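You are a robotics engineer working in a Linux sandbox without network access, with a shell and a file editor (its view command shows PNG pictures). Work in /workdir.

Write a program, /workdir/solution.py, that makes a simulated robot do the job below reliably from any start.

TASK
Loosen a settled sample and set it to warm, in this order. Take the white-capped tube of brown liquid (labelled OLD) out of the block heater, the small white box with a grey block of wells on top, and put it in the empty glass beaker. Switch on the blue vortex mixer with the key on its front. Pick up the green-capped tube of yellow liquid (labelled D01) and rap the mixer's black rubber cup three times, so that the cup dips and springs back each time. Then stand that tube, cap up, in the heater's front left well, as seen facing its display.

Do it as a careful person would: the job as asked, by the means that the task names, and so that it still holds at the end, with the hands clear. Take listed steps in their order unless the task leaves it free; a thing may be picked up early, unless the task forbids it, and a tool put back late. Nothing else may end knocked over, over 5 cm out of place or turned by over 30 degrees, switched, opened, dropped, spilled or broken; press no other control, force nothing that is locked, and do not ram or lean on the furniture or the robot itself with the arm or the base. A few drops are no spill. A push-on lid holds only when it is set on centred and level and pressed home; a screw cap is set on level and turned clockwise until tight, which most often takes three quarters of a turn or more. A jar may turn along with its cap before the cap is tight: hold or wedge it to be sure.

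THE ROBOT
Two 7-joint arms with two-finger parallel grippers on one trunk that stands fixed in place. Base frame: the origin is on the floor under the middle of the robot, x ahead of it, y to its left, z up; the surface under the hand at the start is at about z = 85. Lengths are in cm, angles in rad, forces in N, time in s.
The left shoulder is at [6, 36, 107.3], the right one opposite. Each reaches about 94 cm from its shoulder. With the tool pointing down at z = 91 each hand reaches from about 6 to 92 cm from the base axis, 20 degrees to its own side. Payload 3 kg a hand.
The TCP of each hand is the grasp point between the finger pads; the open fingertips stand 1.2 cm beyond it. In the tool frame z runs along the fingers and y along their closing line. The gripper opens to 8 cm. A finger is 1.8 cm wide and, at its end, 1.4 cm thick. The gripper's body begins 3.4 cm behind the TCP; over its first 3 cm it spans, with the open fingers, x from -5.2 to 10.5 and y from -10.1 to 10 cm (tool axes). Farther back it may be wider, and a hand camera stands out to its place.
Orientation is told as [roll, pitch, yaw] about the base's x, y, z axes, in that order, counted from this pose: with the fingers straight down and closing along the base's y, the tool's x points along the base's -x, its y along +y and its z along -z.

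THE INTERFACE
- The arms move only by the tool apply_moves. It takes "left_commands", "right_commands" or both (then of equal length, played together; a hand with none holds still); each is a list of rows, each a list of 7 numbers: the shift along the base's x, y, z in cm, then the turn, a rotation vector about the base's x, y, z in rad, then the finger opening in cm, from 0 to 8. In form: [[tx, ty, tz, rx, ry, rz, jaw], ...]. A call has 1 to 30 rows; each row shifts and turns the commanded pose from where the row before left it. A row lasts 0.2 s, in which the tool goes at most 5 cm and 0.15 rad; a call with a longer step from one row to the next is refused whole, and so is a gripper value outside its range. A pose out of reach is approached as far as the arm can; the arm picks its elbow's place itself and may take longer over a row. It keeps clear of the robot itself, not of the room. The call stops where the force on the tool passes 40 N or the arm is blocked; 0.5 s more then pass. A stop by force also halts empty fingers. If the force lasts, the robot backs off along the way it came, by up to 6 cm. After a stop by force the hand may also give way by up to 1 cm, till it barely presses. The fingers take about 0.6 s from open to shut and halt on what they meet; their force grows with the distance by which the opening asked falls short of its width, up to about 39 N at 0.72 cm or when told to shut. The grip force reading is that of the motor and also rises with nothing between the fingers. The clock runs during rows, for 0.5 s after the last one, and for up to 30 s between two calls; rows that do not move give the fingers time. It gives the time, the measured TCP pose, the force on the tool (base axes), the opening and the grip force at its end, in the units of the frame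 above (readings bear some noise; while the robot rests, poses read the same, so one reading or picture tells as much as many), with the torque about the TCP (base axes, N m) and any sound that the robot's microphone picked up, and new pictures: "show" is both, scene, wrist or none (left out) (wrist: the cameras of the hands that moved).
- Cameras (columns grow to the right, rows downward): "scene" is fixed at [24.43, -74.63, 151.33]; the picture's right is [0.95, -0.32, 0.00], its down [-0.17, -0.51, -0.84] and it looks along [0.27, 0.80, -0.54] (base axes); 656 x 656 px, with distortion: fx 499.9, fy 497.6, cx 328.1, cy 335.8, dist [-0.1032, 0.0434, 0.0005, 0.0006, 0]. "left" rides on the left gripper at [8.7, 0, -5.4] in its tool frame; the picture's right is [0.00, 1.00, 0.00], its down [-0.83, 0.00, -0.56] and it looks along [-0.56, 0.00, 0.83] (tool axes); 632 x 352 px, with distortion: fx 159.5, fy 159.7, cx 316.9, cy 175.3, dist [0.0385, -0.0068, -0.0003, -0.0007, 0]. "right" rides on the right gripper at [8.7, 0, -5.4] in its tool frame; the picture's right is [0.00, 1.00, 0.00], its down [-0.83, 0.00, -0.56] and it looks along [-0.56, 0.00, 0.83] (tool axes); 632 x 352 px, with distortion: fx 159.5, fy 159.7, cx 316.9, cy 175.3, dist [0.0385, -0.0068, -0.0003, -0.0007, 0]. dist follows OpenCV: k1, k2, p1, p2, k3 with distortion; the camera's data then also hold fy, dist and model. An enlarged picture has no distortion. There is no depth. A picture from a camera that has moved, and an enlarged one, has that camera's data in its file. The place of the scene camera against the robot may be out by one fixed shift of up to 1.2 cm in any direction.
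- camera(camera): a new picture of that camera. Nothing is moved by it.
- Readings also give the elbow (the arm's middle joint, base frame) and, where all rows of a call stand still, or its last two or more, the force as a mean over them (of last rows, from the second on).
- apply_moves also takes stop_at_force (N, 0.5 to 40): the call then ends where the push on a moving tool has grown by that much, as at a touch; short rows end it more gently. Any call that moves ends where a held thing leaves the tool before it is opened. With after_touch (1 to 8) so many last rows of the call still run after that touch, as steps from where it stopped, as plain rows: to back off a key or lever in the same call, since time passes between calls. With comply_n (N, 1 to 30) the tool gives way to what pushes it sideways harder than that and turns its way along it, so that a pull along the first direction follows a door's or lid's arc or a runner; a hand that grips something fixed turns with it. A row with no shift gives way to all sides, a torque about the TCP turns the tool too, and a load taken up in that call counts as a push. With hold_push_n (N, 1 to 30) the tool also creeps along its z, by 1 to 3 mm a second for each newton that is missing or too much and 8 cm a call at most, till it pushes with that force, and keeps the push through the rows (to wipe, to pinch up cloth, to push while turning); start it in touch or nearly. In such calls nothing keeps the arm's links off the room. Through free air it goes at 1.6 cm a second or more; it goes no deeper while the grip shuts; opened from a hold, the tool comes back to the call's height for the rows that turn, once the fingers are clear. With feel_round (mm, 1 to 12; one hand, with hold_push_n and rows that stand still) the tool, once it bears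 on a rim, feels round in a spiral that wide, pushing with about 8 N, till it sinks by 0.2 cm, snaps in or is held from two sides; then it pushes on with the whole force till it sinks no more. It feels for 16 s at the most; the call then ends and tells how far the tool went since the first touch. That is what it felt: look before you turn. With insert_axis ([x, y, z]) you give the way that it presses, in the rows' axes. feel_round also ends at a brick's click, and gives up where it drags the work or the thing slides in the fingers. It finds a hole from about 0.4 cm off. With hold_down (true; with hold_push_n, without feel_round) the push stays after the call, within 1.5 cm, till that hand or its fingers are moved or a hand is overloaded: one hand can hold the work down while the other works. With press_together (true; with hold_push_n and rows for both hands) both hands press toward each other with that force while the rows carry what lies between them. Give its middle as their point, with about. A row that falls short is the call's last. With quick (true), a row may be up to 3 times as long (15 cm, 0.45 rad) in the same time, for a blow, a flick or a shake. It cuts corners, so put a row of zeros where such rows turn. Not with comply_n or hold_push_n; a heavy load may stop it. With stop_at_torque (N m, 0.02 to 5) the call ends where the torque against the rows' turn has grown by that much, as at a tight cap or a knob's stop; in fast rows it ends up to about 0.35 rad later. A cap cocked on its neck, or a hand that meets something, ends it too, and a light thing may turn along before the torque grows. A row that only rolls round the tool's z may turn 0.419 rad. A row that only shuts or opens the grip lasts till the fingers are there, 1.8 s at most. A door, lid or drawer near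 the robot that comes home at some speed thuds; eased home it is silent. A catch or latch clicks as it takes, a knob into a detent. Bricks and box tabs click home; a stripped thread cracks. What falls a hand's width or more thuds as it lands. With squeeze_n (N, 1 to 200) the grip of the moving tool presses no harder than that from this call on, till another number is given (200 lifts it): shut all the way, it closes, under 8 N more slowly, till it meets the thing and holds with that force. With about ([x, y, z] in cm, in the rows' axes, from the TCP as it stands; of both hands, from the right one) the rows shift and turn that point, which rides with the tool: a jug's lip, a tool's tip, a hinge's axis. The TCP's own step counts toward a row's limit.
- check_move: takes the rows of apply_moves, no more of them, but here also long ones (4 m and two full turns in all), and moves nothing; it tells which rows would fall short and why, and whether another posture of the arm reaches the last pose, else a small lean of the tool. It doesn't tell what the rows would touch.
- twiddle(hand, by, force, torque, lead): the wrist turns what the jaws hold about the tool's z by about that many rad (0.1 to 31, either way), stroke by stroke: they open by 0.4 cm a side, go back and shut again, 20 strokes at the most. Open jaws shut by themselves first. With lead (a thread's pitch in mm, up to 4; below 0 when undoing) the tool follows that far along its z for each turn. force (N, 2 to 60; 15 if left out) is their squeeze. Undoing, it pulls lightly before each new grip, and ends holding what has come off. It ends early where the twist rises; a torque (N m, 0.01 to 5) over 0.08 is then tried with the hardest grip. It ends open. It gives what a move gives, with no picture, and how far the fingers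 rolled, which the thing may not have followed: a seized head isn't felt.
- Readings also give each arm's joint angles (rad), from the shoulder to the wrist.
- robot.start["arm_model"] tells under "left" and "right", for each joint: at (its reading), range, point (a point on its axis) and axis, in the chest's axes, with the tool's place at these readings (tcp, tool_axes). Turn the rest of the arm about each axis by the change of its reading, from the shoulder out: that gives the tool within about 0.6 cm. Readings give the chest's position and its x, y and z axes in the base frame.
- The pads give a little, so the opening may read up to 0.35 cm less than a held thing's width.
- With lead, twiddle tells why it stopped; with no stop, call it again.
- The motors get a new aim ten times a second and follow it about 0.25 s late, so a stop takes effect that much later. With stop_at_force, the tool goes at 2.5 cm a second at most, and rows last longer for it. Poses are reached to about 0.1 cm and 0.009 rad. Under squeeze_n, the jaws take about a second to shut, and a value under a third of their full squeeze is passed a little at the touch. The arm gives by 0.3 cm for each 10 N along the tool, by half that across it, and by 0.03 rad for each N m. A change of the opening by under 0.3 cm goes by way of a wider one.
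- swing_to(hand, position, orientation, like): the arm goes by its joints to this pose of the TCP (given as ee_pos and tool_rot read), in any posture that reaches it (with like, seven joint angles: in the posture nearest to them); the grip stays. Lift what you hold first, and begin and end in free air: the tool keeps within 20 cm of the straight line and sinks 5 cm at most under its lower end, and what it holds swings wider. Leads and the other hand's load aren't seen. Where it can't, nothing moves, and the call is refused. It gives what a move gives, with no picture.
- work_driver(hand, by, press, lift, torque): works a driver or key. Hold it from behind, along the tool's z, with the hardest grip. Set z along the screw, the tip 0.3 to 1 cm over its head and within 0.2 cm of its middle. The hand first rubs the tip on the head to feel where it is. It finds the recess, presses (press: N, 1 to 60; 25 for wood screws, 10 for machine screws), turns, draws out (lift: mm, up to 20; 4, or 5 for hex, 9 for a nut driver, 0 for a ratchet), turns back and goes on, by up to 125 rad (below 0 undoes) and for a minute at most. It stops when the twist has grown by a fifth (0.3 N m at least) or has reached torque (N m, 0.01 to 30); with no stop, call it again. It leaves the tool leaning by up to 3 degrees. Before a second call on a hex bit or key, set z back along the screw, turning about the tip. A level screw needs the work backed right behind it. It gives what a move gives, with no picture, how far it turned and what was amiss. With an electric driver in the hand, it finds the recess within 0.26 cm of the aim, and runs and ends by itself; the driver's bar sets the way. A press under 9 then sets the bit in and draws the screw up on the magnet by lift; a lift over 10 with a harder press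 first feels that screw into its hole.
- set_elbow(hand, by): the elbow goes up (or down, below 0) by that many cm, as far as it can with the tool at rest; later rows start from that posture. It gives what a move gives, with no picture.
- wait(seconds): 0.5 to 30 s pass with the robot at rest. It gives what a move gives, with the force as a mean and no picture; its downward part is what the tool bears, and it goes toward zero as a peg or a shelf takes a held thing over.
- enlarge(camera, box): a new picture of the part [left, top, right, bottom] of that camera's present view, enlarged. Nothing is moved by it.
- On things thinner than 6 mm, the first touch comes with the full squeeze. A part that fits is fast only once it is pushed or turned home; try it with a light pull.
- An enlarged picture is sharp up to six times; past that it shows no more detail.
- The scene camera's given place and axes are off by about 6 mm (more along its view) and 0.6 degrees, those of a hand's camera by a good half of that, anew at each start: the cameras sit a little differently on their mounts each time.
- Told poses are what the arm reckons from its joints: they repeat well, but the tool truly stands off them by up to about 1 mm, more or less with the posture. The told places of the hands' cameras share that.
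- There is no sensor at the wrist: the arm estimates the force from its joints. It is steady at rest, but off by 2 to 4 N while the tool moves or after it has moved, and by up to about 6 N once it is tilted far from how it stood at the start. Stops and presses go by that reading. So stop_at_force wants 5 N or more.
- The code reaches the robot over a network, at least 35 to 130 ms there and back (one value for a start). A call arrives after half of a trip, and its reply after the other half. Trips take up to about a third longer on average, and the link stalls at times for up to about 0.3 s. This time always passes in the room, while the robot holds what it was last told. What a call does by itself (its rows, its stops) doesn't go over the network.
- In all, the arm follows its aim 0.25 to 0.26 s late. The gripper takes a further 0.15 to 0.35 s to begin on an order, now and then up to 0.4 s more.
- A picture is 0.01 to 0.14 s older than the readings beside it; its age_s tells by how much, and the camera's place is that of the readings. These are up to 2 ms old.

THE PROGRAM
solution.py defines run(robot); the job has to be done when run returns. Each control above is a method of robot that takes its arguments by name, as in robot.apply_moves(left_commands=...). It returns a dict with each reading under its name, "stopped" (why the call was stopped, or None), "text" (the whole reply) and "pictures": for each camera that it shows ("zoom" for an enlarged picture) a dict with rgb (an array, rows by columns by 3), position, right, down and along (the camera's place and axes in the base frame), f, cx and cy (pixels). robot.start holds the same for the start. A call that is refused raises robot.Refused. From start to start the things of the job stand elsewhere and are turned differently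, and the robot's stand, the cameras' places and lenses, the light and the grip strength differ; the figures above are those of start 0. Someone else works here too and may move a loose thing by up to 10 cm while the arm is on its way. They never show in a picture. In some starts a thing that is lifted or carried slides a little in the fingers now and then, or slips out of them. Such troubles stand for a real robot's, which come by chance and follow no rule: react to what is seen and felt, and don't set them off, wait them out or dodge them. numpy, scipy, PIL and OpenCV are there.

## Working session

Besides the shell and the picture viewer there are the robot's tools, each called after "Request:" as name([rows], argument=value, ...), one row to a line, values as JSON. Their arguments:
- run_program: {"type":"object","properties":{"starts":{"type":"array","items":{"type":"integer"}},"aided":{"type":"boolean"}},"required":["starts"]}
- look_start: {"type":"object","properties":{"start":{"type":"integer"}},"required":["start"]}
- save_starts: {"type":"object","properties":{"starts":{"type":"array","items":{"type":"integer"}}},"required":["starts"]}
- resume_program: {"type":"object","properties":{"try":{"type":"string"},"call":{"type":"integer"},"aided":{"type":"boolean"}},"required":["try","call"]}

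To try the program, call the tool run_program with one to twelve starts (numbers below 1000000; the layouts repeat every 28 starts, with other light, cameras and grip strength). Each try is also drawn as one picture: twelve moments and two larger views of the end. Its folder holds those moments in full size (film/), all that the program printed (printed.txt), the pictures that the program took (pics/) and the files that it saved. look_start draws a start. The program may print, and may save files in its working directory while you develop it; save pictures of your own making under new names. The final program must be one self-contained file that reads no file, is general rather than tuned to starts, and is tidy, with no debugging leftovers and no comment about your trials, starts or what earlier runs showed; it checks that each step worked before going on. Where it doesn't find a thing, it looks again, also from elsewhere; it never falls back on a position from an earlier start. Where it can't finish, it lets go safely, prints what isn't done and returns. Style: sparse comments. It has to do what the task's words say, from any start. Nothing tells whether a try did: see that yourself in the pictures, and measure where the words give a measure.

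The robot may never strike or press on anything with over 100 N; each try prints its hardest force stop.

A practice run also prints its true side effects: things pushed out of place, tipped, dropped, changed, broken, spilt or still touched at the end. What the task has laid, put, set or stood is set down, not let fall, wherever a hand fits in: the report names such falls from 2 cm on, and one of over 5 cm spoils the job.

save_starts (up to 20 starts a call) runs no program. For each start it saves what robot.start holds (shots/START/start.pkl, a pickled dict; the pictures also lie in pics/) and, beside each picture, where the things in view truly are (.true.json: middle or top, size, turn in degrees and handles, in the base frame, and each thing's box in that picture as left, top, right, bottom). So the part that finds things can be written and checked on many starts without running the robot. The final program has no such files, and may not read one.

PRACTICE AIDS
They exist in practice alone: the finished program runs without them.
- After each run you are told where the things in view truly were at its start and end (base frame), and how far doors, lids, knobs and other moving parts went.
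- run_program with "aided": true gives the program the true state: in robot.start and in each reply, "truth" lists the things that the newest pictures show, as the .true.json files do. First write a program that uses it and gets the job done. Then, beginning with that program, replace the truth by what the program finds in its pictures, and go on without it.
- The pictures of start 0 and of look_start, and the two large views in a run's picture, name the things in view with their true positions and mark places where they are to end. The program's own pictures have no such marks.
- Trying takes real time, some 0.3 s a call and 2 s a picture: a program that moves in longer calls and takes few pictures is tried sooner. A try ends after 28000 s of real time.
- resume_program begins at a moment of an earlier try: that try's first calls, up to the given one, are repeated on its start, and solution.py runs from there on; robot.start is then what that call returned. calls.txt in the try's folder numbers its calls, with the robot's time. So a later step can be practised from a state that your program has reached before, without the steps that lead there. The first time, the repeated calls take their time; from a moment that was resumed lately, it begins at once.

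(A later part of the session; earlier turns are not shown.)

```bash
cd /workdir; cat dev/p1_core.py dev/p2_find.py
```

```text
"""Put the OLD tube in the beaker, switch on the mixer, rap its cup with D01 and stand D01 in the heater."""
import itertools

import cv2
import numpy as np
from scipy import ndimage
from scipy.optimize import least_squares
from scipy.spatial.transform import Rotation

UP = np.array([0.0, 0.0, 1.0])
BENCH = 85.0


def unit(v):
    return v / np.maximum(np.linalg.norm(v, axis=-1, keepdims=True), 1e-9)


def turn(axis, degrees):
    return Rotation.from_euler(axis, degrees, degrees=True).as_matrix()


def aligned(a, b):
    """The smallest rotation that takes unit vector a to b."""
    cross = np.cross(a, b)
    return Rotation.from_rotvec(unit(cross) * np.arctan2(np.linalg.norm(cross), a @ b)).as_matrix()


def heading(degrees):
    return np.array([np.cos(np.radians(degrees)), np.sin(np.radians(degrees)), 0.0])


def bearing(v):
    return np.degrees(np.arctan2(v[1], v[0]))


def placed(points, pose):
    """Points of a thing that stands on the bench at pose (x, y, yaw)."""
    return np.asarray(points, float) @ turn("z", pose[2]).T + [pose[0], pose[1], BENCH]


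def lathe(*profile, n=32):
    """Points of a round body about the z axis, from (radius, z) pairs."""
    a = np.linspace(0, 2 * np.pi, n, endpoint=False)
    return np.vstack([np.c_[r * np.cos(a), r * np.sin(a), np.full(n, z)] for r, z in profile])


def corners(xs, ys, zs):
    return np.array(list(itertools.product(xs, ys, zs)), float)


class View:
    """A picture and its camera; shift corrects the camera's place along its own axes."""

    def __init__(self, picture, shift=(0, 0, 0)):
        self.picture = picture
        self.axes = np.array([picture["right"], picture["down"], picture["along"]], float)
        self.place = np.array(picture["position"], float) + np.asarray(shift) @ self.axes
        self.focal = np.array([picture["f"], picture.get("fy", picture["f"])], float)
        self.centre = np.array([picture["cx"], picture["cy"]], float)
        self.dist = np.array(picture.get("dist", [0] * 5), float)
        self.size = np.array(picture["rgb"].shape[1::-1])
        rgb = cv2.GaussianBlur(picture["rgb"].astype(np.float32), (0, 0), 0.7)
        self.r, self.g, self.b = np.log(rgb + 12).transpose(2, 0, 1)
        self.light = (self.r + self.g + self.b) / 3

    def tint(self, name):
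        r, g, b = self.r, self.g, self.b
        return {
            "dark": lambda: -self.light,
            "black": lambda: -np.maximum(np.maximum(r, g), b),
            "green": lambda: g - np.maximum(r, b),
            "blue": lambda: b - np.maximum(r, g),
            "orange": lambda: r - np.maximum(g, b),
            "yellow": lambda: np.minimum(r, g) - b,
            "teal": lambda: np.minimum(g, b) - r,
        }[name]()

    def _bend(self, xy):
        k1, k2, p1, p2, k3 = self.dist
        x, y = xy[..., 0], xy[..., 1]
        rr = np.minimum(x * x + y * y, 6.0)
        scale = 1 + rr * (k1 + rr * (k2 + rr * k3))
        return np.stack([x * scale + 2 * p1 * x * y + p2 * (rr + 2 * x * x),
                         y * scale + 2 * p2 * x * y + p1 * (rr + 2 * y * y)], -1)

    def project(self, points):
        d = (np.asarray(points, float) - self.place) @ self.axes.T
        return self._bend(d[..., :2] / np.maximum(d[..., 2:], 0.05)) * self.focal + self.centre

    def ray(self, uv):
        seen = (np.asarray(uv, float) - self.centre) / self.focal
        xy = seen.copy()
        for _ in range(8):
            xy += seen - self._bend(xy)
        return unit(np.concatenate([xy, np.ones_like(xy[..., :1])], -1) @ self.axes)

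    def on_level(self, uv, z):
        d = self.ray(uv)
        return self.place + d * (z - self.place[2]) / np.minimum(d[..., 2:], -1e-3)

    def inside(self, uv, border=0):
        return np.all((uv >= border) & (uv <= self.size - 1 - border), axis=-1)

    def scale(self, point):
        """Pixels per cm at a point."""
        return self.focal[0] / max((point - self.place) @ self.axes[2], 0.05)

    def sample(self, image, points):
        return pixels(image, self.project(points))


def pixels(image, uv):
    return ndimage.map_coordinates(image, [uv[..., 1], uv[..., 0]], order=1, cval=np.nan)


def blobs(mask, least):
    """Pixel lists (u, v) of the connected parts of a mask, largest first."""
    count, labels, stats, _ = cv2.connectedComponentsWithStats(mask.astype(np.uint8))
    order = sorted(range(1, count), key=lambda i: -stats[i, cv2.CC_STAT_AREA])
    return [np.argwhere(labels == i)[:, ::-1].astype(float) for i in order[:30]
            if stats[i, cv2.CC_STAT_AREA] >= least]


def outline_samples(uv, n=48, convex=True):
    """Evenly spaced places on the hull (or else the loop) of uv, as weights on its points, with outward normals."""
    a = cv2.convexHull(uv.astype(np.float32), returnPoints=False).ravel() if convex else np.arange(len(uv))
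    b = np.roll(a, -1)
    side = uv[b] - uv[a]
    length = np.linalg.norm(side, axis=1)
    ends = np.cumsum(length)
    along = (np.arange(n) + 0.5) / n * ends[-1]
    k = np.searchsorted(ends, along)
    back = (ends[k] - along) / np.maximum(length[k], 1e-9)
    weights = np.zeros((n, len(uv)))
    weights[np.arange(n), a[k]] += back
    weights[np.arange(n), b[k]] += 1 - back
    normal = side[:, ::-1] * [1, -1]
    return weights, unit(normal[k]) * np.sign(np.sum(normal * uv[a]))


def fit_outlines(views, images, shape, guess, reach, spread, contrast=0.12, loops=()):
    """Adjust guess until each part of shape(guess) is outlined by a fall in its image.

    reach is how far to search (cm), spread how far each parameter may stray; parts not in loops are convex.
    Returns the parameters and, for each part, the share of its outline that lies on such an edge.
    """
    x = start = np.array(guess, float)
    views = views if isinstance(views, list) else [views] * len(images)
    for width in (reach, reach, reach / 2, reach / 4, reach / 4):
        edges = []
        for k, (view, image, part) in enumerate(zip(views, images, shape(x))):
            uv, scale = view.project(part), view.scale(part.mean(0))
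            weights, normal = outline_samples(uv, convex=k not in loops)
            span = max(int(width * scale), 4)
            steps = np.arange(-span - 2, span + 3)
            profile = pixels(image, (weights @ uv)[:, None] + normal[:, None] * steps[:, None])
            fall = np.nan_to_num(profile[:, :-4] + profile[:, 1:-3] - profile[:, 3:-1] - profile[:, 4:]) / 2
            best = np.argmax(fall * (1 - 0.5 * (steps[2:-2] / span) ** 2), 1)
            found = fall[np.arange(len(best)), best] > contrast
            offset = np.sum(normal * (weights @ uv), 1) + steps[2:-2][best]
            edges.append((weights, normal, offset, found, max(0.04 * scale, 1.5)))

        def gaps(p):
            return [(np.sum(normal * (weights @ view.project(part)), 1) - offset) / slack
                    for view, part, (weights, normal, offset, _, slack) in zip(views, shape(p), edges)]

        def errors(p):
            return np.concatenate([g[e[3]] for g, e in zip(gaps(p), edges)] + [(p - start) / spread])

        x = least_squares(errors, x, loss="soft_l1" if width == reach else "cauchy",
                          f_scale=0.5, x_scale=spread, max_nfev=25).x
    return x, np.array([np.mean(e[3] & (abs(g) < 1)) for g, e in zip(gaps(x), edges)])


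def best_shift(view, images, parts, shifts, gap):
    """The shift that best lays the parts' outlines on falls in their images, and its score."""
    score = np.zeros(len(shifts))
    for image, part in zip(images, parts):
        weights, normal = outline_samples(view.project(part), 24)
        uv = view.project(weights @ part + shifts[:, None])
        step = normal * max(gap * view.scale(part.mean(0)), 1.0)
        score += np.clip(np.nan_to_num(pixels(image, uv - step) - pixels(image, uv + step)), -0.1, 0.4).mean(1)
    return shifts[np.argmax(score)], score.max()


def fit_standing(view, images, parts, guess, contrast):
    """The pose of a thing on the bench; its height gives a little, since the camera may be slightly askew."""
    give = np.linalg.norm(placed(np.zeros(3), guess) - view.place) / 250
    x, share = fit_outlines(view, images, lambda x: [part + x[3] * UP for part in parts(x[:3])], [*guess, 0],
                            0.5, np.array([1.0, 1.0, 5.0, give]), contrast)
    return x[:3], share


def grid(reach, step):
    line = np.arange(-reach, reach + step / 2, step)
    return corners(line, line, [0])


# The hand, in tool axes.
CAMERA_PLACE = np.array([8.65, 0.0, -5.31])
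CAMERA_AXES = np.array([[0, 1, 0], [-0.827, 0, -0.5622], [-0.5622, 0, 0.827]])
SHUT_PADS = np.vstack([corners([0.875], [-0.845, 0.845], [-0.745, 0.79]), corners([-0.875], [-0.68, 0.68], [-0.745])])

# The things, each in its own axes: x away from its front, z up from its foot.
WELLS = corners([1.0, 5.6], [3.5, 0.0, -3.5], [13.5])
FRONT_LEFT = 0
WELL_DEPTH = 5.9
HEATER_KEY = corners([-10.4, -10.0], [-6.4, -3.0], [2.6, 5.0])
HEATER_DISPLAY = corners([-10.0], [-1.1, 5.9], [2.6, 5.0])
BLOCK_TOP = corners([-1.2, 7.8], [-5.5, 5.5], [13.5])
MIXER_BODY = np.vstack([lathe((0.45, 1.05), (1.0, 1.6), (1.04, 5.5), (0.83, 5.75), n=16) + corner
                        for corner in corners([-5.92, 5.92], [-4.67, 4.67], [0])] + [lathe((4.0, 7.8), (3.3, 8.85))])
MIXER_KEY = corners([-7.3, -7.0], [-1.65, 1.65], [1.7, 3.5])
MIXER_DISPLAY = corners([-7.0], [-4.52, -2.19], [1.93, 3.31])
MIXER_LAMP = np.array([-7.05, 3.25, 2.6])
CUP = lathe((1.34, 9.45), (1.7, 11.6))
CUP_FLOOR, CUP_TRAVEL = 10.3, 0.3
RIM_RADIUS, RIM_HEIGHT, BEAKER_FLOOR = 3.43, 9.4, 0.3
TUBE_LENGTH, RACK_FLOOR = 12.0, 0.3
CAP = lathe((1.1, 10.8), (1.1, 11.85), (0.97, 12.0))
CAP_FRONT = np.array([1.1 * heading(a) + z * UP for z, way in ((11.0, 1), (12.15, -1)) for a in range(-84, 85, 12)[::way]])
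LIQUID = lathe((0.22, 0.09), (0.71, 2.17), (0.71, 3.2))


def tool_pose(picture):
    """The tool's place and axes that belong to a hand camera's picture."""
    axes = np.array([picture["right"], picture["down"], picture["along"]]).T @ CAMERA_AXES
    return picture["position"] - axes @ CAMERA_PLACE, Rotation.from_matrix(axes).as_matrix()


def mount_shift(view):
    """How far the camera sits off its told place, from a picture of the shut pads; None if unclear."""
    place, axes = tool_pose(view.picture)
    pads, black = SHUT_PADS @ axes.T + place, view.tint("black")
    sight = unit(place - view.place)
    across = np.array([axes[:, 1], np.cross(sight, axes[:, 1]), sight])
    shift, _ = best_shift(view, [black], [pads], grid(1.4, 0.1) @ across, 0.15)
    shift, share = fit_outlines(view, [black], lambda x: [pads + x], shift, 0.25, np.ones(3))
    return -shift @ view.axes.T if share[0] > 0.7 else None


def spots(view, tint, level, z, least, most):
    """Places at height z of the patches of a colour that are between least and most cm across."""
    found = []
    for uv in blobs(view.tint(tint) > level, 5):
        place = view.on_level(uv.mean(0), z)
        slant = unit(place - view.place) @ view.axes[2]
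        across = 2 * np.sqrt(len(uv) * slant / np.pi) / view.scale(place)
        if least < across < most and 20 < place[0] < 115 and abs(place[1]) < 80:
            found.append((place, uv))
    return found


def heater_guesses(view):
    """Poses of the heater, from its orange key with the teal display to its left."""
    teal, guesses = np.maximum(view.tint("teal"), 0), []
    for key, _ in spots(view, "orange", 0.35, BENCH + 3.8, 1.3, 5.0):
        poses = [[*(key - turn("z", yaw) @ HEATER_KEY.mean(0))[:2], yaw] for yaw in range(-50, 51, 10)]
        line = np.linspace(HEATER_DISPLAY[:2].mean(0), HEATER_DISPLAY[2:].mean(0), 12)
        lit = [np.nan_to_num(view.sample(teal, placed(line, pose))).mean() for pose in poses]
        if max(lit) > 0.2:
            guesses.append(np.array(poses[np.argmax(lit)]))
    return guesses


def block_parts(pose):
    return [lathe((0.92, 0.0)) + well for well in placed(WELLS, pose)] + [placed(BLOCK_TOP, pose)]


def heater_parts(pose):
    return block_parts(pose) + [placed(HEATER_KEY, pose), placed(HEATER_DISPLAY, pose)]


def fit_wells(view, guess):
    """The heater's pose and which wells show empty, from a close view of its block."""
    images = [view.tint("dark")] * (len(WELLS) + 1)
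    shift, _ = best_shift(view, images, block_parts(guess), grid(5.0, 0.25), 0.25)
    pose, share = fit_outlines(view, images, block_parts, guess + shift, 0.3, np.array([0.5, 0.5, 4.0]))
    return (pose, share[:-1] > 0.8) if np.sum(share[:-1] > 0.7) >= 3 else None


def fit_heater(view, guess):
    """The heater's pose from a view of its front and its wells."""
    dark = view.tint("dark")
    images = [dark] * (len(WELLS) + 1) + [view.tint("orange"), dark]
    key, trials = placed(HEATER_KEY.mean(0), guess), []
    for yaw in guess[2] + np.arange(-30, 31, 3):
        pose = np.array([*(key - turn("z", yaw) @ HEATER_KEY.mean(0))[:2], yaw])
        shift, score = best_shift(view, images, heater_parts(pose), grid(2.4, 0.3), 0.3)
        trials.append((score, pose + shift))
    guess = max(trials, key=lambda t: t[0])[1]
    pose, share = fit_standing(view, images, heater_parts, guess, 0.1)
    return pose if np.sum(share[:len(WELLS)] > 0.6) >= 2 and share[-2:].mean() > 0.4 else None


def mixer_guesses(view):
    return [np.array([place[0] + 0.5, place[1], 0.0]) for place, _ in spots(view, "blue", 0.22, BENCH + 5, 7, 17)]


def mixer_parts(pose):
    return [placed(part, pose) for part in (MIXER_BODY, MIXER_KEY, MIXER_DISPLAY, CUP)]


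def fit_mixer(view, guess, yaws=(0,), reach=1.5):
    """The mixer's pose; None unless its front shows."""
    blue, black = view.tint("blue"), view.tint("black")
    images = [blue, -blue, black, black]
    trials = []
    for yaw in yaws:
        shift, score = best_shift(view, images, mixer_parts(guess + [0, 0, yaw]), grid(reach, 0.3), 0.35)
        trials.append((score, guess + shift + [0, 0, yaw]))
    guess = max(trials, key=lambda t: t[0])[1]
    pose, share = fit_standing(view, images, mixer_parts, guess, 0.06)
    return pose if share[1:3].max() > 0.6 and share.mean() > 0.5 else None


def fit_cup(view, guess):
    """The mixer's pose from a close view of its cup."""
    images = [view.tint("black")]
    shift, _ = best_shift(view, images, [placed(CUP, guess)], grid(0.9, 0.15), 0.2)
    place, share = fit_outlines(view, images, lambda x: [placed(CUP, [*x, 0])], (guess + shift)[:2], 0.3,
                                np.full(2, 0.5))
    return np.array([*place, guess[2]]) if share[0] > 0.5 else None


def lamp_lit(view, mixer):
    glow = view.sample(view.g, placed(MIXER_LAMP + grid(0.15, 0.15)[:, ::-1], mixer))
    return np.median(glow) > np.log(200)


def cap_guesses(view):
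    return [np.array([place[0], place[1], 0.0])
            for place, uv in spots(view, "green", 0.22, BENCH + RACK_FLOOR + 11.5, 1.6, 3.4)
            if np.median(pixels(view.tint("yellow"), uv)) > 0.25]


def fit_cap(view, guess):
    """The place of the upright green-capped tube in the rack."""
    images, cap = [view.tint("green")], CAP + RACK_FLOOR * UP
    shift, _ = best_shift(view, images, [placed(cap, guess)], grid(3.0, 0.2), 0.25)
    place, share = fit_outlines(view, images, lambda x: [placed(cap, [*x, 0])], (guess + shift)[:2], 0.3,
                                np.full(2, 0.5), 0.08)
    return np.array([*place, 0.0]) if share[0] > 0.8 else None


def tube_points(points, tip, axis):
    """Points of a tube whose tip is at tip and whose cap lies along axis."""
    front = unit(np.cross(axis, [0, 1, 0]))
    return points @ np.array([front, np.cross(axis, front), axis]) + tip


def fit_held_tube(views, tip, axis):
    """Tip and axis (tool axes) of the held green-capped tube, from views of its cap and its liquid."""
    images = [views[0].tint("green"), views[1].tint("yellow")]
    poses = [tool_pose(view.picture) for view in views]

    def held(x):
        swing = Rotation.from_euler("yx", x[:2], degrees=True).as_matrix()
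        return swing @ (tip + x[2] * axis + x[3] * np.cross(axis, [0, 1, 0])) + [0, x[4], 0], swing @ axis

    def shape(x):
        return [tube_points(part, *held(x)) @ axes.T + place for part, (place, axes) in zip((CAP_FRONT, LIQUID), poses)]

    def score(x):
        return sum(best_shift(view, [image], [part], grid(0.2, 0.2), 0.2)[1]
                   for view, image, part in zip(views, images, shape(x)))

    guess = max(([swing, 0, slide, 0, 0] for swing in np.arange(-30, 31, 2.0)
                 for slide in np.arange(-0.9, 1.3, 0.3)), key=score)
    x, share = fit_outlines(views, images, shape, guess, 0.35, np.array([4, 2, 0.4, 0.2, 0.1]), 0.08, [0])
    return held(x) if share.min() > 0.4 else None


def rim_peaks(view, low, high, step, count):
    """Likeliest middles of the beaker's rim, a thin dark ring, between two corners; with their scores."""
    pad, gap = RIM_RADIUS + 1, max(0.3, 3 * step)
    xs, ys = (np.arange(low[i] - pad, high[i] + pad, step) for i in (0, 1))
    level = corners(xs, ys, [BENCH + RIM_HEIGHT]).reshape(len(xs), len(ys), 3)
    light = cv2.GaussianBlur(view.light, (0, 0), max(0.04 * view.scale(level.mean((0, 1))), 0.1))
    plan = view.sample(light, level)

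    def moved(image, way):
        return np.roll(image, tuple(-np.round(way[:2] / step).astype(int)), (0, 1))

    score = np.zeros_like(plan)
    for angle in np.arange(0, 180, 7.5):
        way = heading(angle)
        line = np.minimum(moved(plan, gap * way), moved(plan, -gap * way)) - plan
        line = np.clip(np.nan_to_num(line) / 0.15, 0, 1)
        score += (moved(line, RIM_RADIUS * way) + moved(line, -RIM_RADIUS * way)) / 48
    score = ndimage.gaussian_filter(score, 0.08 / step) - ndimage.uniform_filter(score, int(2.5 / step))
    tops = np.argwhere((score == ndimage.maximum_filter(score, int(3 / step))) & (score > 0.1))
    tops = sorted(tops, key=lambda t: -score[tuple(t)])[:count]
    return [(np.array([xs[i], ys[j], 0.0]), score[i, j]) for i, j in tops]


def beaker_guesses(view):
    return [place for place, score in rim_peaks(view, (24, -62), (85, 45), 0.15, 2) if score > 0.17]


def fit_beaker(view, guess, reach=3.0):
    peaks = rim_peaks(view, guess - reach, guess + reach, 0.06, 1)
    return peaks[0][0] if peaks and peaks[0][1] > 0.23 else None


def bystanders(views):
    """Boxes (x, y, yaw, half sizes, top) under whatever shows the same colour from several sides."""
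    axes = np.arange(24.0, 112), np.arange(-80.0, 70), np.arange(BENCH + 2, BENCH + 32)
    cells, sights, found = corners(*axes).reshape(*map(len, axes), 3), [], []
    for view in views:
        uv = view.project(cells)
        side, low = np.moveaxis((uv - view.centre) / view.focal, -1, 0)
        beside_fingers = view.inside(uv) & ((low < 0.25) | ((abs(side) > 1.1) & (low < 0.65)))
        u, v = np.moveaxis(np.where(beside_fingers[..., None], uv + 0.5, 0).astype(int), -1, 0)
        sights.append((beside_fingers, v, u))
    for tint, least in (("green", 0.2), ("blue", 0.3), ("yellow", 0.55), ("teal", 0.35)):
        masks = [ndimage.maximum_filter(view.tint(tint), 5) > least for view in views]
        votes = sum(seen & mask[v, u] for mask, (seen, v, u) in zip(masks, sights))
        solid = (votes >= 3) & (votes >= 0.8 * sum(seen for seen, _, _ in sights))
        labels, _ = ndimage.label(solid, np.ones((3, 3, 3)))
        for part in sorted(ndimage.value_indices(labels, ignore_value=0).values(), key=lambda p: -len(p[0])):
            # Colour that a larger thing accounts for is no sign of another one.
            if sum(np.mean(seen[part] & mask[v[part], u[part]]) > 0.5 for mask, (seen, v, u) in zip(masks, sights)) < 3:
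                continue
            for mask, (seen, v, u) in zip(masks, sights):
                taken = np.zeros_like(mask)
                taken[v[part], u[part]] = True
                mask &= ~ndimage.maximum_filter(taken, 9)
            # The cones of sight overlap most widely at the thing's true height.
            areas = np.bincount(part[2])
            level = np.flatnonzero(areas >= 0.85 * areas.max())[-1]
            middle, size, yaw = cv2.minAreaRect(cells[part][part[2] == level, :2].astype(np.float32))
            found.append((*middle, yaw, size[0] / 2, size[1] / 2, axes[2][level]))
    return found
```

```bash
cd /workdir; cat dev/p3_plan.py
```

```text
DOWN = np.diag([-1.0, 1.0, -1.0])
UPPER_ARM, FOREARM, WRIST_OFFSET, TOOL_LENGTH = 32.66, 39.28, 8.8, 20.7
HAND_BALLS = np.array(
    [(0, y, z, r) for z, r, w in ((-5.3, 2.0, 8.1), (-7.6, 2.7, 7.4), (-9.4, 3.0, 7.0)) for y in np.linspace(-w, w, 9)]
    + [(-3.8, y, z, 1.6) for y in (-0.7, 0.7) for z in (-4.9, -6.8)]
    + [(9.0, 0, -5.6, 2.0), (6.2, 0, -7.4, 1.0), (4.2, 0, -8.6, 1.0), (0, 7, -13.5, 2.6), (0, -7, -13.5, 2.6)]
    + [(0, 0, z, 4.6) for z in (-13, -17, -21, -26)])


def orient(yaw, tilt, roll=0, spin=0):
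    """Tool axes with the fingers tilted from straight down toward the heading yaw."""
    return turn("z", yaw) @ turn("y", -tilt) @ turn("x", roll) @ turn("z", spin) @ DOWN


def shifted(pose, by):
    return pose[0] + by, pose[1]


class Hold:
    """Where a tube sits in the hand: its tip and the way to its cap, in tool axes."""

    def __init__(self, tip, axis):
        self.tip, self.axis = tip, axis

    @classmethod
    def under_cap(cls, tilt):
        axis = orient(0, tilt).T @ UP
        return cls(-(TUBE_LENGTH - 2.5) * axis, axis)

    def pose(self, tip, yaw, lean=0):
        """The tool pose that puts the tip there, with the tube's foot leaning toward the heading yaw."""
        upright = aligned(DOWN @ self.axis, UP) @ DOWN
        axes = turn("z", yaw) @ turn("y", -lean) @ upright
        return tip - axes @ self.tip, axes

    def balls(self):
        return np.array([[*(self.tip + s * self.axis), r] for s, r in ((0.4, 0.4), (2, 0.9), (4, 0.9), (6, 0.9))])


def box(pose, middle, half, top, radius=0.0):
    """An upright box with rounded sides that stands on the bench."""
    return [*placed([*middle, 0], pose)[:2], pose[2], half[0], half[1], radius, BENCH + top]


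def heater_boxes(pose):
    return [box(pose, (0, 0), (9.2, 7.0), 7.2, 1.0), box(pose, (3.3, 0), (4.5, 5.5), 13.5)]


def mixer_boxes(pose):
    return [box(pose, (0, 0), (5.6, 4.5), 5.8, 1.3), box(pose, (0, 0), (0, 0), 7.8, 4.3),
            box(pose, (0, 0), (0, 0), 9.0, 3.0), box(pose, (0, 0), (0, 0), 11.6, 1.65)]


def box_distances(points, boxes):
    """Distance from each point (rows) to each box (columns)."""
    boxes = np.asarray(boxes, float).reshape(-1, 7)
    dx, dy = points[:, :1] - boxes[:, 0], points[:, 1:2] - boxes[:, 1]
    c, s = np.cos(np.radians(boxes[:, 2])), np.sin(np.radians(boxes[:, 2]))
    a, b = abs(c * dx + s * dy) - boxes[:, 3], abs(c * dy - s * dx) - boxes[:, 4]
    side = np.hypot(np.maximum(a, 0), np.maximum(b, 0)) + np.minimum(np.maximum(a, b), 0) - boxes[:, 5]
    over = points[:, 2:3] - boxes[:, 6]
    return np.hypot(np.maximum(side, 0), np.maximum(over, 0)) + np.minimum(np.maximum(side, over), 0)


class Stuck(Exception):
    pass


class Dropped(Exception):
    pass


class Arm:
    """One arm with its gripper and camera."""

    def __init__(self, robot, name):
        self.robot, self.name, self.reading = robot, name, robot.start
        self.side = 1 if name == "left" else -1
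        self.shoulder = np.add(robot.start["chest position"], robot.start["arm_model"][name]["point"][0])
        self.first = robot.start["pictures"][name]
        self.pose = tool_pose(self.first)
        self.shift = np.zeros(3)
        self.jaw = 8.0
        self.hold = None

    def read(self, name):
        return np.array(self.reading[f"{self.name}_{name}"], float)

    def outward(self, point):
        return bearing(point - self.shoulder)

    def twist(self, pose):
        """The hand's heading, counted the way that its last joint can turn."""
        away = self.outward(pose[0])
        return away - self.side * ((self.side * (away - bearing(pose[1][:, 1]) + 90) + 135) % 360 - 135)

    def joints(self, pose):
        """Wrist and elbow for a tool pose, with the elbow up, and the reach left over."""
        along = pose[1][:, 2]
        top = pose[0] - TOOL_LENGTH * along
        level = unit((top - self.shoulder) * [1, 1, 0])
        ahead, forearm = np.cross(along, np.cross(level, -UP)), level
        for _ in range(5):
            wrist = top - WRIST_OFFSET * unit(forearm - (forearm @ along) * along + 0.2 * ahead)
            span = np.linalg.norm(wrist - self.shoulder)
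            line = (wrist - self.shoulder) / span
            rise = unit(UP - line[2] * line)
            part = min((span ** 2 + UPPER_ARM ** 2 - FOREARM ** 2) / (2 * span), UPPER_ARM)
            elbow = self.shoulder + part * line + np.sqrt(max(UPPER_ARM ** 2 - part ** 2, 0)) * rise
            forearm = unit(unit(wrist - elbow) - 0.21 * rise)
        return wrist, elbow, UPPER_ARM + FOREARM - span

    def room(self, pose, boxes, extra=None):
        """The clearance of the hand's body and the arm, and of any extra balls; far below 0 out of reach."""
        wrist, elbow, spare = self.joints(pose)
        if spare < 0.45 or not -100 < self.side * (self.outward(pose[0]) - self.twist(pose)) < 195:
            return -20 + min(spare, 0)
        balls = HAND_BALLS if extra is None else np.vstack([HAND_BALLS, extra])
        points = np.vstack([balls[:, :3] @ pose[1].T + pose[0], np.linspace(wrist, elbow, 6)])
        gaps = np.c_[box_distances(points, boxes), points[:, 2] - BENCH].min(1)
        return np.min(gaps - np.r_[balls[:, 3], np.full(6, 6.0)])

    def strain(self, poses, boxes):
        """How unwelcome these poses are; infinite if the arm cannot take one."""
        room = min(self.room(pose, boxes) for pose in poses)
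        if room < 0.2:
            return np.inf
        spare = min(self.joints(pose)[2] for pose in poses)
        askew = abs(self.twist(poses[0]) - self.outward(poses[0][0]))
        return max(3 - room, 0) ** 2 + 0.3 * max(3 - spare, 0) ** 2 + min(askew / 45, 1.5) ** 2

    def between(self, a, b, step):
        """Poses from a (left out) to b, one for each row."""
        twists = self.twist(a), self.twist(b)
        start = turn("z", -twists[0]) @ a[1]
        swing = Rotation.from_matrix(turn("z", -twists[1]) @ b[1] @ start.T).as_rotvec()
        angle = np.linalg.norm(swing) + abs(np.radians(twists[1] - twists[0]))
        n = int(max(np.ceil(np.linalg.norm(b[0] - a[0]) / step), np.ceil(angle / 0.13), 1))
        return [(a[0] + t * (b[0] - a[0]),
                 turn("z", np.interp(t, (0, 1), twists)) @ Rotation.from_rotvec(t * swing).as_matrix() @ start)
                for t in np.arange(1, n + 1) / n]

    def play(self, rows, **options):
        """Run rows of shifts and turns; tells whether the call was stopped."""
        rows = [[*map(float, row), self.jaw] for row in rows]
        self.reading = self.robot.apply_moves(**{f"{self.name}_commands": rows}, **options)
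        self.pose = self.read("ee_pos"), Rotation.from_euler("xyz", self.read("tool_rot")).as_matrix() @ DOWN
        if self.hold and self.jaw == 0 and self.read("opening") < 0.9:
            self.hold = None
            raise Dropped
        return bool(self.reading["stopped"])

    def move(self, *goals, step=3.0, **options):
        """Go straight from goal to goal; tells whether the arm was stopped on the way."""
        path = [self.pose]
        for k, goal in enumerate(goals):
            path += path[-1:] * (k > 0) + self.between(path[-1], goal, step)
        rows = [np.r_[b[0] - a[0], Rotation.from_matrix(b[1] @ a[1].T).as_rotvec()] for a, b in zip(path, path[1:])]
        return any(self.play(rows[i:i + 30], **options) for i in range(0, len(rows), 30))

    def go(self, *goals, step=3.0):
        """Move through free air and make sure of arriving."""
        for _ in range(3):
            stopped = self.move(*goals, step=step)
            off = np.linalg.norm(self.pose[0] - goals[-1][0])
            askew = Rotation.from_matrix(self.pose[1] @ goals[-1][1].T).magnitude()
            if off < 0.3 and askew < 0.03:
                return
            if stopped and off > 1.5 and "force" in self.reading["stopped"]:
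                break
            goals = goals[-1:]
        raise Stuck(f"the {self.name} hand did not get where it was sent")

    def travel(self, goal, boxes):
        """Go to a pose by the shortest of a few routes that keeps clear of the boxes."""
        half = max(self.jaw, self.read("opening")) / 2
        extra = [(0, s * (half + y), z, r) for s in (-1, 1) for y, z, r in ((0.7, 0.2, 1.0), (1.7, -2.2, 1.2))]
        extra = np.vstack([extra, self.hold.balls()]) if self.hold else np.array(extra)
        need = min(2.5, self.room(self.pose, boxes, extra), self.room(goal, boxes, extra)) - 0.25
        detours = [np.array(d, float) for d in ((0, 0, 0), (0, 0, 5), (0, 0, 11), (0, 0, 20), (-9, 0, 4), (-18, 0, 8))]
        routes = [[self.pose, shifted(self.pose, a), shifted(goal, b), goal] for a in detours for b in detours]
        routes.sort(key=lambda r: np.linalg.norm(np.diff([pose[0] for pose in r], axis=0), axis=1).sum())
        best, most = None, min(need, 0.3)
        for route in routes:
            room = min(self.room(pose, boxes, extra)
                       for a, b in zip(route, route[1:]) for pose in self.between(a, b, 2.0))
            if room >= most:
                best, most = route, room
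            if room >= need:
                break
        if best is None:
            raise Stuck(f"the {self.name} hand has no clear way")
        self.go(*[b for a, b in zip(best[:2], best[1:3]) if np.any(a[0] != b[0]) and np.any(b[0] != goal[0])], goal)

    def grip(self, opening, **options):
        self.jaw = float(opening)
        self.play([np.zeros(6)], **options)
        return self.read("opening")

    def push(self):
        """The force on the tool at rest."""
        self.play([np.zeros(6)] * 3)
        return self.read("wrist_force")

    def heard(self, sound):
        return sound in str(self.reading.get("heard", ""))

    def view(self, picture):
        self.pose = tool_pose(picture)
        return View(picture, self.shift)

    def look(self):
        return self.view(self.robot.camera(camera=self.name)["pictures"][self.name])

    def zoom(self, point, radius):
        """An enlarged view of the ball round a point."""
        axes = CAMERA_AXES @ self.pose[1].T
        place = self.pose[0] + self.pose[1] @ CAMERA_PLACE
        wide = View({**self.first, "position": place, "right": axes[0], "down": axes[1], "along": axes[2]}, self.shift)
        across = unit(np.cross(point - place, axes[:2]))
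        uv = wide.project(point + radius * np.vstack([across, -across]))
        low = np.clip(uv.min(0), 0, wide.size - 40)
        high = np.clip(uv.max(0), low + 40, wide.size)
        reply = self.robot.enlarge(camera=self.name, box=[int(v) for v in (*low, *high)])
        return self.view(reply["pictures"]["zoom"])
```

```bash
cd /workdir; cat dev/p4_job.py
```

```text
def cheapest(options, what):
    """The option (cost first) that costs least."""
    best = min(options, key=lambda option: option[0], default=(np.inf,))
    if not np.isfinite(best[0]):
        raise Stuck(f"no hand can {what}")
    return best


def watching(point, yaw, distance, steep, tilt):
    """The tool pose whose camera looks down on a point from that distance, steep degrees below level."""
    axes = orient(yaw, tilt)
    camera = point + distance * (np.sin(np.radians(steep)) * UP - np.cos(np.radians(steep)) * heading(yaw))
    return camera - axes @ CAMERA_PLACE, axes


class Job:
    STEPS = ("put the OLD tube in the beaker", "switch on the mixer", "rap the cup three times",
             "stand D01 in the front left well")
    FINDERS = {
        "heater": (heater_guesses, fit_heater, (-2, 0, 8), 12.5),
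        "mixer": (mixer_guesses, lambda view, guess: fit_mixer(view, guess, range(-45, 46, 9), 3.6), (0, 0, 5.5), 10.5),
        "tube": (cap_guesses, fit_cap, (0, 0, 11.5), 4.5),
        "beaker": (beaker_guesses, fit_beaker, (0, 0, RIM_HEIGHT), 6.5),
    }

    def __init__(self, robot):
        self.robot = robot
        self.arms = [Arm(robot, "right"), Arm(robot, "left")]
        self.at, self.others, self.done, self.raps = {}, [], [], 0
        self.old_well = None
        self.home = None

    def boxes(self):
        found = list(self.others)
        if "heater" in self.at:
            found += heater_boxes(self.at["heater"])
            if self.old_well is not None:
                found.append(box(self.at["heater"], WELLS[self.old_well, :2], (0, 0), 19.6, 1.2))
        if "mixer" in self.at:
            found += mixer_boxes(self.at["mixer"])
        if "tube" in self.at:
            found.append(box(self.at["tube"], (0, 0), (0, 0), 12.3, 1.3))
        if "beaker" in self.at:
            found.append(box(self.at["beaker"], (0, 0), (0, 0), *((12.3, 4.6) if self.done else (9.5, 3.8))))
        return found

    def rest(self, arm):
        return np.array([32.0, 40.0 * arm.side, BENCH + 39]), orient(0, 0)

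    def park(self, arm):
        goal = self.rest(arm)
        if np.linalg.norm(arm.pose[0] - goal[0]) > 3:
            if arm.pose[0][2] < BENCH + 27:
                arm.travel(shifted(arm.pose, [min(0, 62 - arm.pose[0][0]), 0, BENCH + 30 - arm.pose[0][2]]), self.boxes())
            arm.go((np.array([goal[0][0] + 5, arm.pose[0][1], goal[0][2]]), goal[1]), goal, step=4)

    def take_turn(self, arm):
        for other in self.arms:
            if other is not arm:
                self.park(other)

    def calibrate(self, arm, place):
        """Find where the camera sits on its mount, with the bench behind the shut pads."""
        arm.jaw = 0.0
        for yaw, tilt in ((0, -35), (-30 * arm.side, -25), (0, -45)):
            arm.go((place, orient(yaw, tilt)), step=4)
            arm.grip(0, squeeze_n=20)
            shift = mount_shift(arm.zoom(arm.pose[0], 2.4))
            if shift is not None:
                arm.shift = shift
                arm.jaw = 8.0
                return
        raise Stuck(f"the {arm.name} camera does not show its fingers")

    def spot(self, arm, view, names):
        """Look closely at whatever in the view may be one of these things; tells which were found."""
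        found = []
        for name in names:
            guesses, fit, middle, radius = self.FINDERS[name]
            for guess in guesses(view):
                pose = fit(arm.zoom(placed(middle, guess), radius), guess)
                if pose is not None:
                    self.at[name] = pose
                    found.append(name)
                    break
        return found

    def find(self, arm, name):
        """Find a thing anew, from where the hand is and then from elsewhere."""
        if self.spot(arm, arm.look(), [name]):
            return
        for x, y, tilt in ((42, -15, 15), (42, -35, 15), (42, 5, 15), (55, -25, 20), (55, 0, 20), (36, -15, -5)):
            pose = np.array([x, y + 8 * (arm.side + 1), BENCH + 36]), orient(0, tilt)
            arm.travel(pose, self.boxes())
            if self.spot(arm, arm.look(), [name]):
                return
        raise Stuck(f"the {name} is not to be found")

    def survey(self):
        right, left = self.arms
        views = []
        for arm, places in ((left, [(36, 20, -10, 20)]),
                            (right, [(40, -30, 0, 20), (66, -36, 0, -10), (66, -5, -40, 15), (42, -5, 0, 20)])):
            arm.go((np.array([38.0, arm.pose[0][1], BENCH + 38]), orient(0, 0)), step=4)
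            self.calibrate(arm, np.array([*places[0][:2], BENCH + 38.0]))
            views.append(View(arm.first, arm.shift))
            for x, y, yaw, tilt in places:
                arm.go((np.array([x, y, BENCH + 38.0]), orient(yaw, tilt)), step=4)
                views.append(arm.look())
                if arm is right:
                    self.spot(arm, views[-1], [name for name in self.FINDERS if name not in self.at])
            if arm is left:
                self.park(arm)
        self.others = [[*found[:5], 2.0, found[5] + 1.5] for found in bystanders(views)]
        for name in self.FINDERS:
            if name not in self.at:
                self.find(right, name)
        modelled = heater_boxes(self.at["heater"]) + mixer_boxes(self.at["mixer"]) + [box(self.at["tube"], (0, 0), (0, 0), 12.3, 1.3)]
        self.others = [b for b in self.others
                       if box_distances(np.array([[b[0], b[1], BENCH]]), modelled).min() > 2]

    def well(self, index):
        return placed(WELLS[index], self.at["heater"])

    def see_wells(self, arm):
        """Measure the heater's wells from close by; tells which show empty, or None."""
        found = fit_wells(arm.zoom(placed(WELLS.mean(0), self.at["heater"]), 5.5), self.at["heater"])
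        if found is None:
            return None
        self.at["heater"], empty = found
        return empty

    def upright_ways(self, arm, hold, tip, lift, boxes, turns=(-30, -20, -10, 0, 10, 20, 30)):
        """(cost, yaw) of each way to raise or lower an upright tube there."""
        ways = []
        for yaw in arm.outward(tip) + np.array(turns):
            pose = hold.pose(tip, yaw)
            ways.append((arm.strain([pose, shifted(pose, lift * UP)], boxes), yaw))
        return ways

    def well_way(self, arm, hold, index):
        return min(self.upright_ways(arm, hold, self.well(index) - WELL_DEPTH * UP, WELL_DEPTH + 1.5, self.boxes()))

    def beaker_way(self, arm, hold):
        return min(self.upright_ways(arm, hold, placed(BEAKER_FLOOR * UP, self.at["beaker"]), 11, self.boxes(),
                                     range(-90, 121, 10)))

    def rack_way(self, arm, hold):
        tube, self.at = self.at["tube"], {name: pose for name, pose in self.at.items() if name != "tube"}
        way = min(self.upright_ways(arm, hold, placed(RACK_FLOOR * UP, tube), 13.5, self.boxes(), range(-80, 81, 10)))
        self.at["tube"] = tube
        return way

    def cup_way(self, arm, hold):
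        floor, boxes, ways = placed(CUP_FLOOR * UP, self.at["mixer"]), self.boxes(), []
        for yaw, lean in itertools.product(arm.outward(floor) + np.arange(-30, 31, 10), range(0, 27, 2)):
            pose = hold.pose(floor, yaw, lean)
            rise = pose[1] @ hold.axis
            ways.append((arm.strain([shifted(pose, -0.7 * rise), shifted(pose, 3 * rise)], boxes) + lean / 5, yaw, lean))
        return min(ways)

    def grasp(self, arm, hold, tip, yaw, lift):
        """Take the upright tube whose tip is there and lift it; tells whether it came."""
        pose = hold.pose(tip, yaw)
        before = shifted(pose, -4.5 * pose[1][:, 2])
        arm.jaw = 4.0
        arm.go(before)
        arm.go(pose, step=1.5)
        if not 1.3 < arm.grip(0, squeeze_n=30) < 1.95:
            arm.grip(4)
            arm.go(before, shifted(before, 5 * UP), step=1.5)
            return False
        arm.hold, self.home = hold, (tip, yaw)
        arm.go(shifted(arm.pose, lift * UP), step=1.5)
        return True

    def lower(self, arm, pose):
        """Lower the held tube to a pose, or till it meets something; tells how far short it ended."""
        idle = arm.push()[2]
        for _ in range(5):
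            stopped = arm.move(pose, step=0.5, stop_at_force=10)
            short = arm.pose[0][2] - pose[0][2]
            if not stopped or short < 0.35:
                break
            arm.move(shifted(arm.pose, -0.2 * UP))
            if arm.push()[2] > idle + 6:
                break
        return arm.pose[0][2] - pose[0][2]

    def take_old(self):
        well = FRONT_LEFT
        options = []
        for arm, tilt in itertools.product(self.arms, range(25, 60, 5)):
            hold = Hold.under_cap(tilt)
            cost, yaw = self.well_way(arm, hold, well)
            options.append((cost + self.beaker_way(arm, hold)[0] + abs(tilt - 30) / 20, arm, hold, yaw))
        _, arm, hold, yaw = cheapest(options, "carry the OLD tube")
        self.take_turn(arm)
        for _ in range(3):
            self.old_well = well
            arm.jaw = 4.0
            arm.travel(shifted(hold.pose(self.well(well) + 2 * UP, yaw), -3 * heading(yaw)), self.boxes())
            empty = self.see_wells(arm)
            if empty is None:
                self.find(arm, "heater")
                continue
            self.old_well = None
            if self.grasp(arm, hold, self.well(well) - WELL_DEPTH * UP, yaw, WELL_DEPTH + 1.5):
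                return arm
        raise Stuck("the OLD tube could not be taken")

    def put_in_beaker(self, arm):
        for _ in range(8):
            _, yaw = cheapest([self.beaker_way(arm, arm.hold)], "reach into the beaker")
            known = self.at["beaker"]
            arm.travel(arm.hold.pose(placed((RIM_HEIGHT + 2) * UP, known), yaw), self.boxes())
            place = fit_beaker(arm.zoom(placed(RIM_HEIGHT * UP, known), 5), known)
            if place is None:
                self.find(arm, "beaker")
                continue
            self.at["beaker"] = place
            if np.linalg.norm(place - known) < 1:
                break
        else:
            raise Stuck("the beaker does not stay in view")
        bottom = arm.hold.pose(placed(BEAKER_FLOOR * UP, place), yaw)
        arm.go(shifted(bottom, (RIM_HEIGHT + 1.5) * UP))
        arm.go(shifted(bottom, 2.5 * UP), step=1.5)
        self.lower(arm, shifted(bottom, -0.1 * UP))
        # The fingertips are inside the rim: opened wider, they would wedge in the beaker.
        arm.hold = None
        arm.grip(2.5)
        arm.go(shifted(arm.pose, 2.2 * UP), step=0.8)
        arm.grip(4)
        arm.go(shifted(arm.pose, 9 * UP), step=2)
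        arm.zoom(placed(RIM_HEIGHT * UP, place), 6)

    def see_mixer(self, arm):
        """Measure the mixer from in front of it; tells whether its lamp is lit."""
        for distance, steep in ((22, 45), (26, 50), (22, 55)):
            mixer = self.at["mixer"]
            pose = watching(placed(MIXER_KEY.mean(0), mixer), mixer[2], distance, steep, 25)
            arm.travel(pose, self.boxes())
            view = arm.zoom(placed((-2, 0, 5), mixer), 8)
            pose = fit_mixer(view, mixer, (-4, 0, 4))
            if pose is not None:
                self.at["mixer"] = pose
                return lamp_lit(view, pose)
            self.find(arm, "mixer")
        raise Stuck("the mixer's key is not to be seen")

    def key_way(self, arm):
        """(cost, pose) for touching the key with the leading corner of the shut fingers."""
        mixer, boxes, ways = self.at["mixer"], self.boxes(), []
        inward, key = heading(mixer[2]), placed([-7.3, 0, 2.65], mixer)
        tips = corners([-0.93, 0.93], [-1.3, 1.3], [1.2])
        for yaw, tilt, roll, spin in itertools.product(range(-40, 41, 10), range(16, 41, 4), (-14, -7, 0, 7, 14), (0, 180)):
            axes = orient(mixer[2] + yaw, tilt, roll, spin)
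            ends = tips @ axes.T
            lead = ends @ inward
            share = np.exp((lead - lead.max()) / 0.4)
            touch = share @ ends / share.sum()
            pose = key - touch - (lead.max() - touch @ inward) * inward, axes
            cost = arm.strain([shifted(pose, 0.3 * inward), shifted(pose, -1.2 * inward)], boxes)
            ways.append((cost + (yaw / 30) ** 2 + (roll / 14) ** 2 + spin / 90, pose))
        return min(ways, key=lambda way: way[0])

    def switch_on(self):
        _, arm = cheapest([(self.key_way(arm)[0], arm) for arm in self.arms], "reach the mixer's key")
        self.take_turn(arm)
        arm.jaw, depth = 0.0, 0.33
        for _ in range(5):
            if self.see_mixer(arm):
                return
            _, pose = cheapest([self.key_way(arm)], "reach the mixer's key")
            inward = heading(self.at["mixer"][2])
            ready = shifted(pose, -1.2 * inward)
            arm.travel(ready, self.boxes())
            arm.zoom(arm.pose[0], 4)
            for _ in range(3):
                press = pose[0] + depth * inward - arm.pose[0]
                arm.play([np.r_[press / 3, 0, 0, 0]] * 3 + [np.zeros(6)] * 2 + [np.r_[-press, 0, 0, 0]])
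                if arm.heard("click") or depth > 0.7:
                    break
                depth += 0.15
        raise Stuck("the mixer's lamp does not light")

    def take_sample(self):
        options = []
        for arm, tilt in itertools.product(self.arms, range(25, 60, 5)):
            hold = Hold.under_cap(tilt)
            cost = sum(way[0] for way in (self.rack_way(arm, hold), self.cup_way(arm, hold),
                                          self.well_way(arm, hold, FRONT_LEFT)))
            options.append((cost + abs(tilt - 30) / 20, arm, hold))
        _, arm, hold = cheapest(options, "carry D01 to both the cup and the well")
        self.take_turn(arm)
        for _ in range(5):
            _, yaw = cheapest([self.rack_way(arm, hold)], "reach D01")
            known = self.at["tube"]
            arm.jaw = 4.0
            arm.travel(shifted(hold.pose(placed(8 * UP, known), yaw), -2.5 * heading(yaw)), self.boxes())
            place = fit_cap(arm.zoom(placed(11.5 * UP, known), 3.5), known)
            if place is None:
                self.find(arm, "tube")
                continue
            self.at["tube"] = place
            if np.linalg.norm(place - known) < 1.5 and self.grasp(arm, hold, placed(RACK_FLOOR * UP, place), yaw, 13.5):
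                del self.at["tube"]
                return arm
        raise Stuck("D01 could not be taken")

    def see_hold(self, arm):
        """Measure how the green-capped tube sits in the hand; tells how far its tip has moved, or None."""
        hold = arm.hold
        views = [arm.zoom(arm.pose[0] + arm.pose[1] @ (hold.tip + up * hold.axis), radius)
                 for up, radius in ((11.2, 2.0), (1.8, 4.0))]
        found = fit_held_tube(views, hold.tip, hold.axis)
        if found is None:
            return None
        arm.hold = Hold(*found)
        return np.linalg.norm(arm.hold.tip - hold.tip)

    def rap(self, arm):
        depth = CUP_TRAVEL + 0.3
        for _ in range(8):
            _, yaw, lean = cheapest([self.cup_way(arm, arm.hold)], "reach the cup")
            known = self.at["mixer"]
            pose = arm.hold.pose(placed(CUP_FLOOR * UP, known), yaw, lean)
            arm.travel(shifted(pose, 3 * pose[1] @ arm.hold.axis), self.boxes())
            moved = self.see_hold(arm)
            mixer = fit_cup(arm.zoom(placed(11 * UP, known), 3), known)
            if mixer is None:
                self.find(arm, "mixer")
                continue
            self.at["mixer"] = mixer
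            if moved is None or moved > 1:
                continue
            pose = arm.hold.pose(placed(CUP_FLOOR * UP, mixer), yaw, lean)
            rise = pose[1] @ arm.hold.axis
            arm.go(shifted(pose, 1.6 * rise))
            arm.zoom(placed(11 * UP, known), 3)
            stroke = np.r_[pose[0] - depth * rise - arm.pose[0], 0, 0, 0]
            while self.raps < 3:
                arm.play([stroke, np.zeros(6), np.zeros(6), -stroke])
                if not arm.heard("click"):
                    depth = min(depth + 0.12, CUP_TRAVEL + 0.7)
                    break
                self.raps += 1
            arm.go(shifted(pose, 3 * rise))
            if self.raps == 3:
                return
        raise Stuck("the cup does not dip")

    def stand_in_well(self, arm):
        for _ in range(6):
            _, yaw = cheapest([self.well_way(arm, arm.hold, FRONT_LEFT)], "reach the well")
            known = self.well(FRONT_LEFT)
            arm.travel(arm.hold.pose(known + 1.5 * UP, yaw), self.boxes())
            moved = self.see_hold(arm)
            empty = self.see_wells(arm)
            if empty is None:
                self.find(arm, "heater")
                continue
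            if moved is None or moved > 0.5:
                continue
            top = arm.hold.pose(self.well(FRONT_LEFT), yaw)
            arm.go(shifted(top, 0.6 * UP))
            arm.zoom(known, 3)
            arm.move(shifted(top, 0.5 * UP))
            if self.lower(arm, shifted(top, -(WELL_DEPTH + 0.1) * UP)) < 0.8:
                arm.hold = None
                arm.grip(4)
                arm.go(shifted(arm.pose, -5 * arm.pose[1][:, 2]), step=1.5)
                self.old_well = FRONT_LEFT
                arm.travel(shifted(top, 2 * UP - 3 * heading(yaw)), self.boxes())
                arm.zoom(known + 3 * UP, 6)
                return
            arm.go(shifted(arm.pose, (top[0][2] + 1.5 - arm.pose[0][2]) * UP), step=1)
        raise Stuck("D01 does not go into the well")

    def work(self):
        self.survey()
        self.put_in_beaker(self.take_old())
        self.done.append(self.STEPS[0])
        self.switch_on()
        self.done.append(self.STEPS[1])
        arm = self.take_sample()
        self.rap(arm)
        self.done.append(self.STEPS[2])
        self.stand_in_well(arm)
        self.done.append(self.STEPS[3])
        self.park(arm)


def run(robot):
    job = Job(robot)
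    try:
        job.work()
    except (Stuck, Dropped, robot.Refused) as trouble:
        print("stopped:", repr(trouble))
    print("not done:", [step for step in Job.STEPS if step not in job.done])
```

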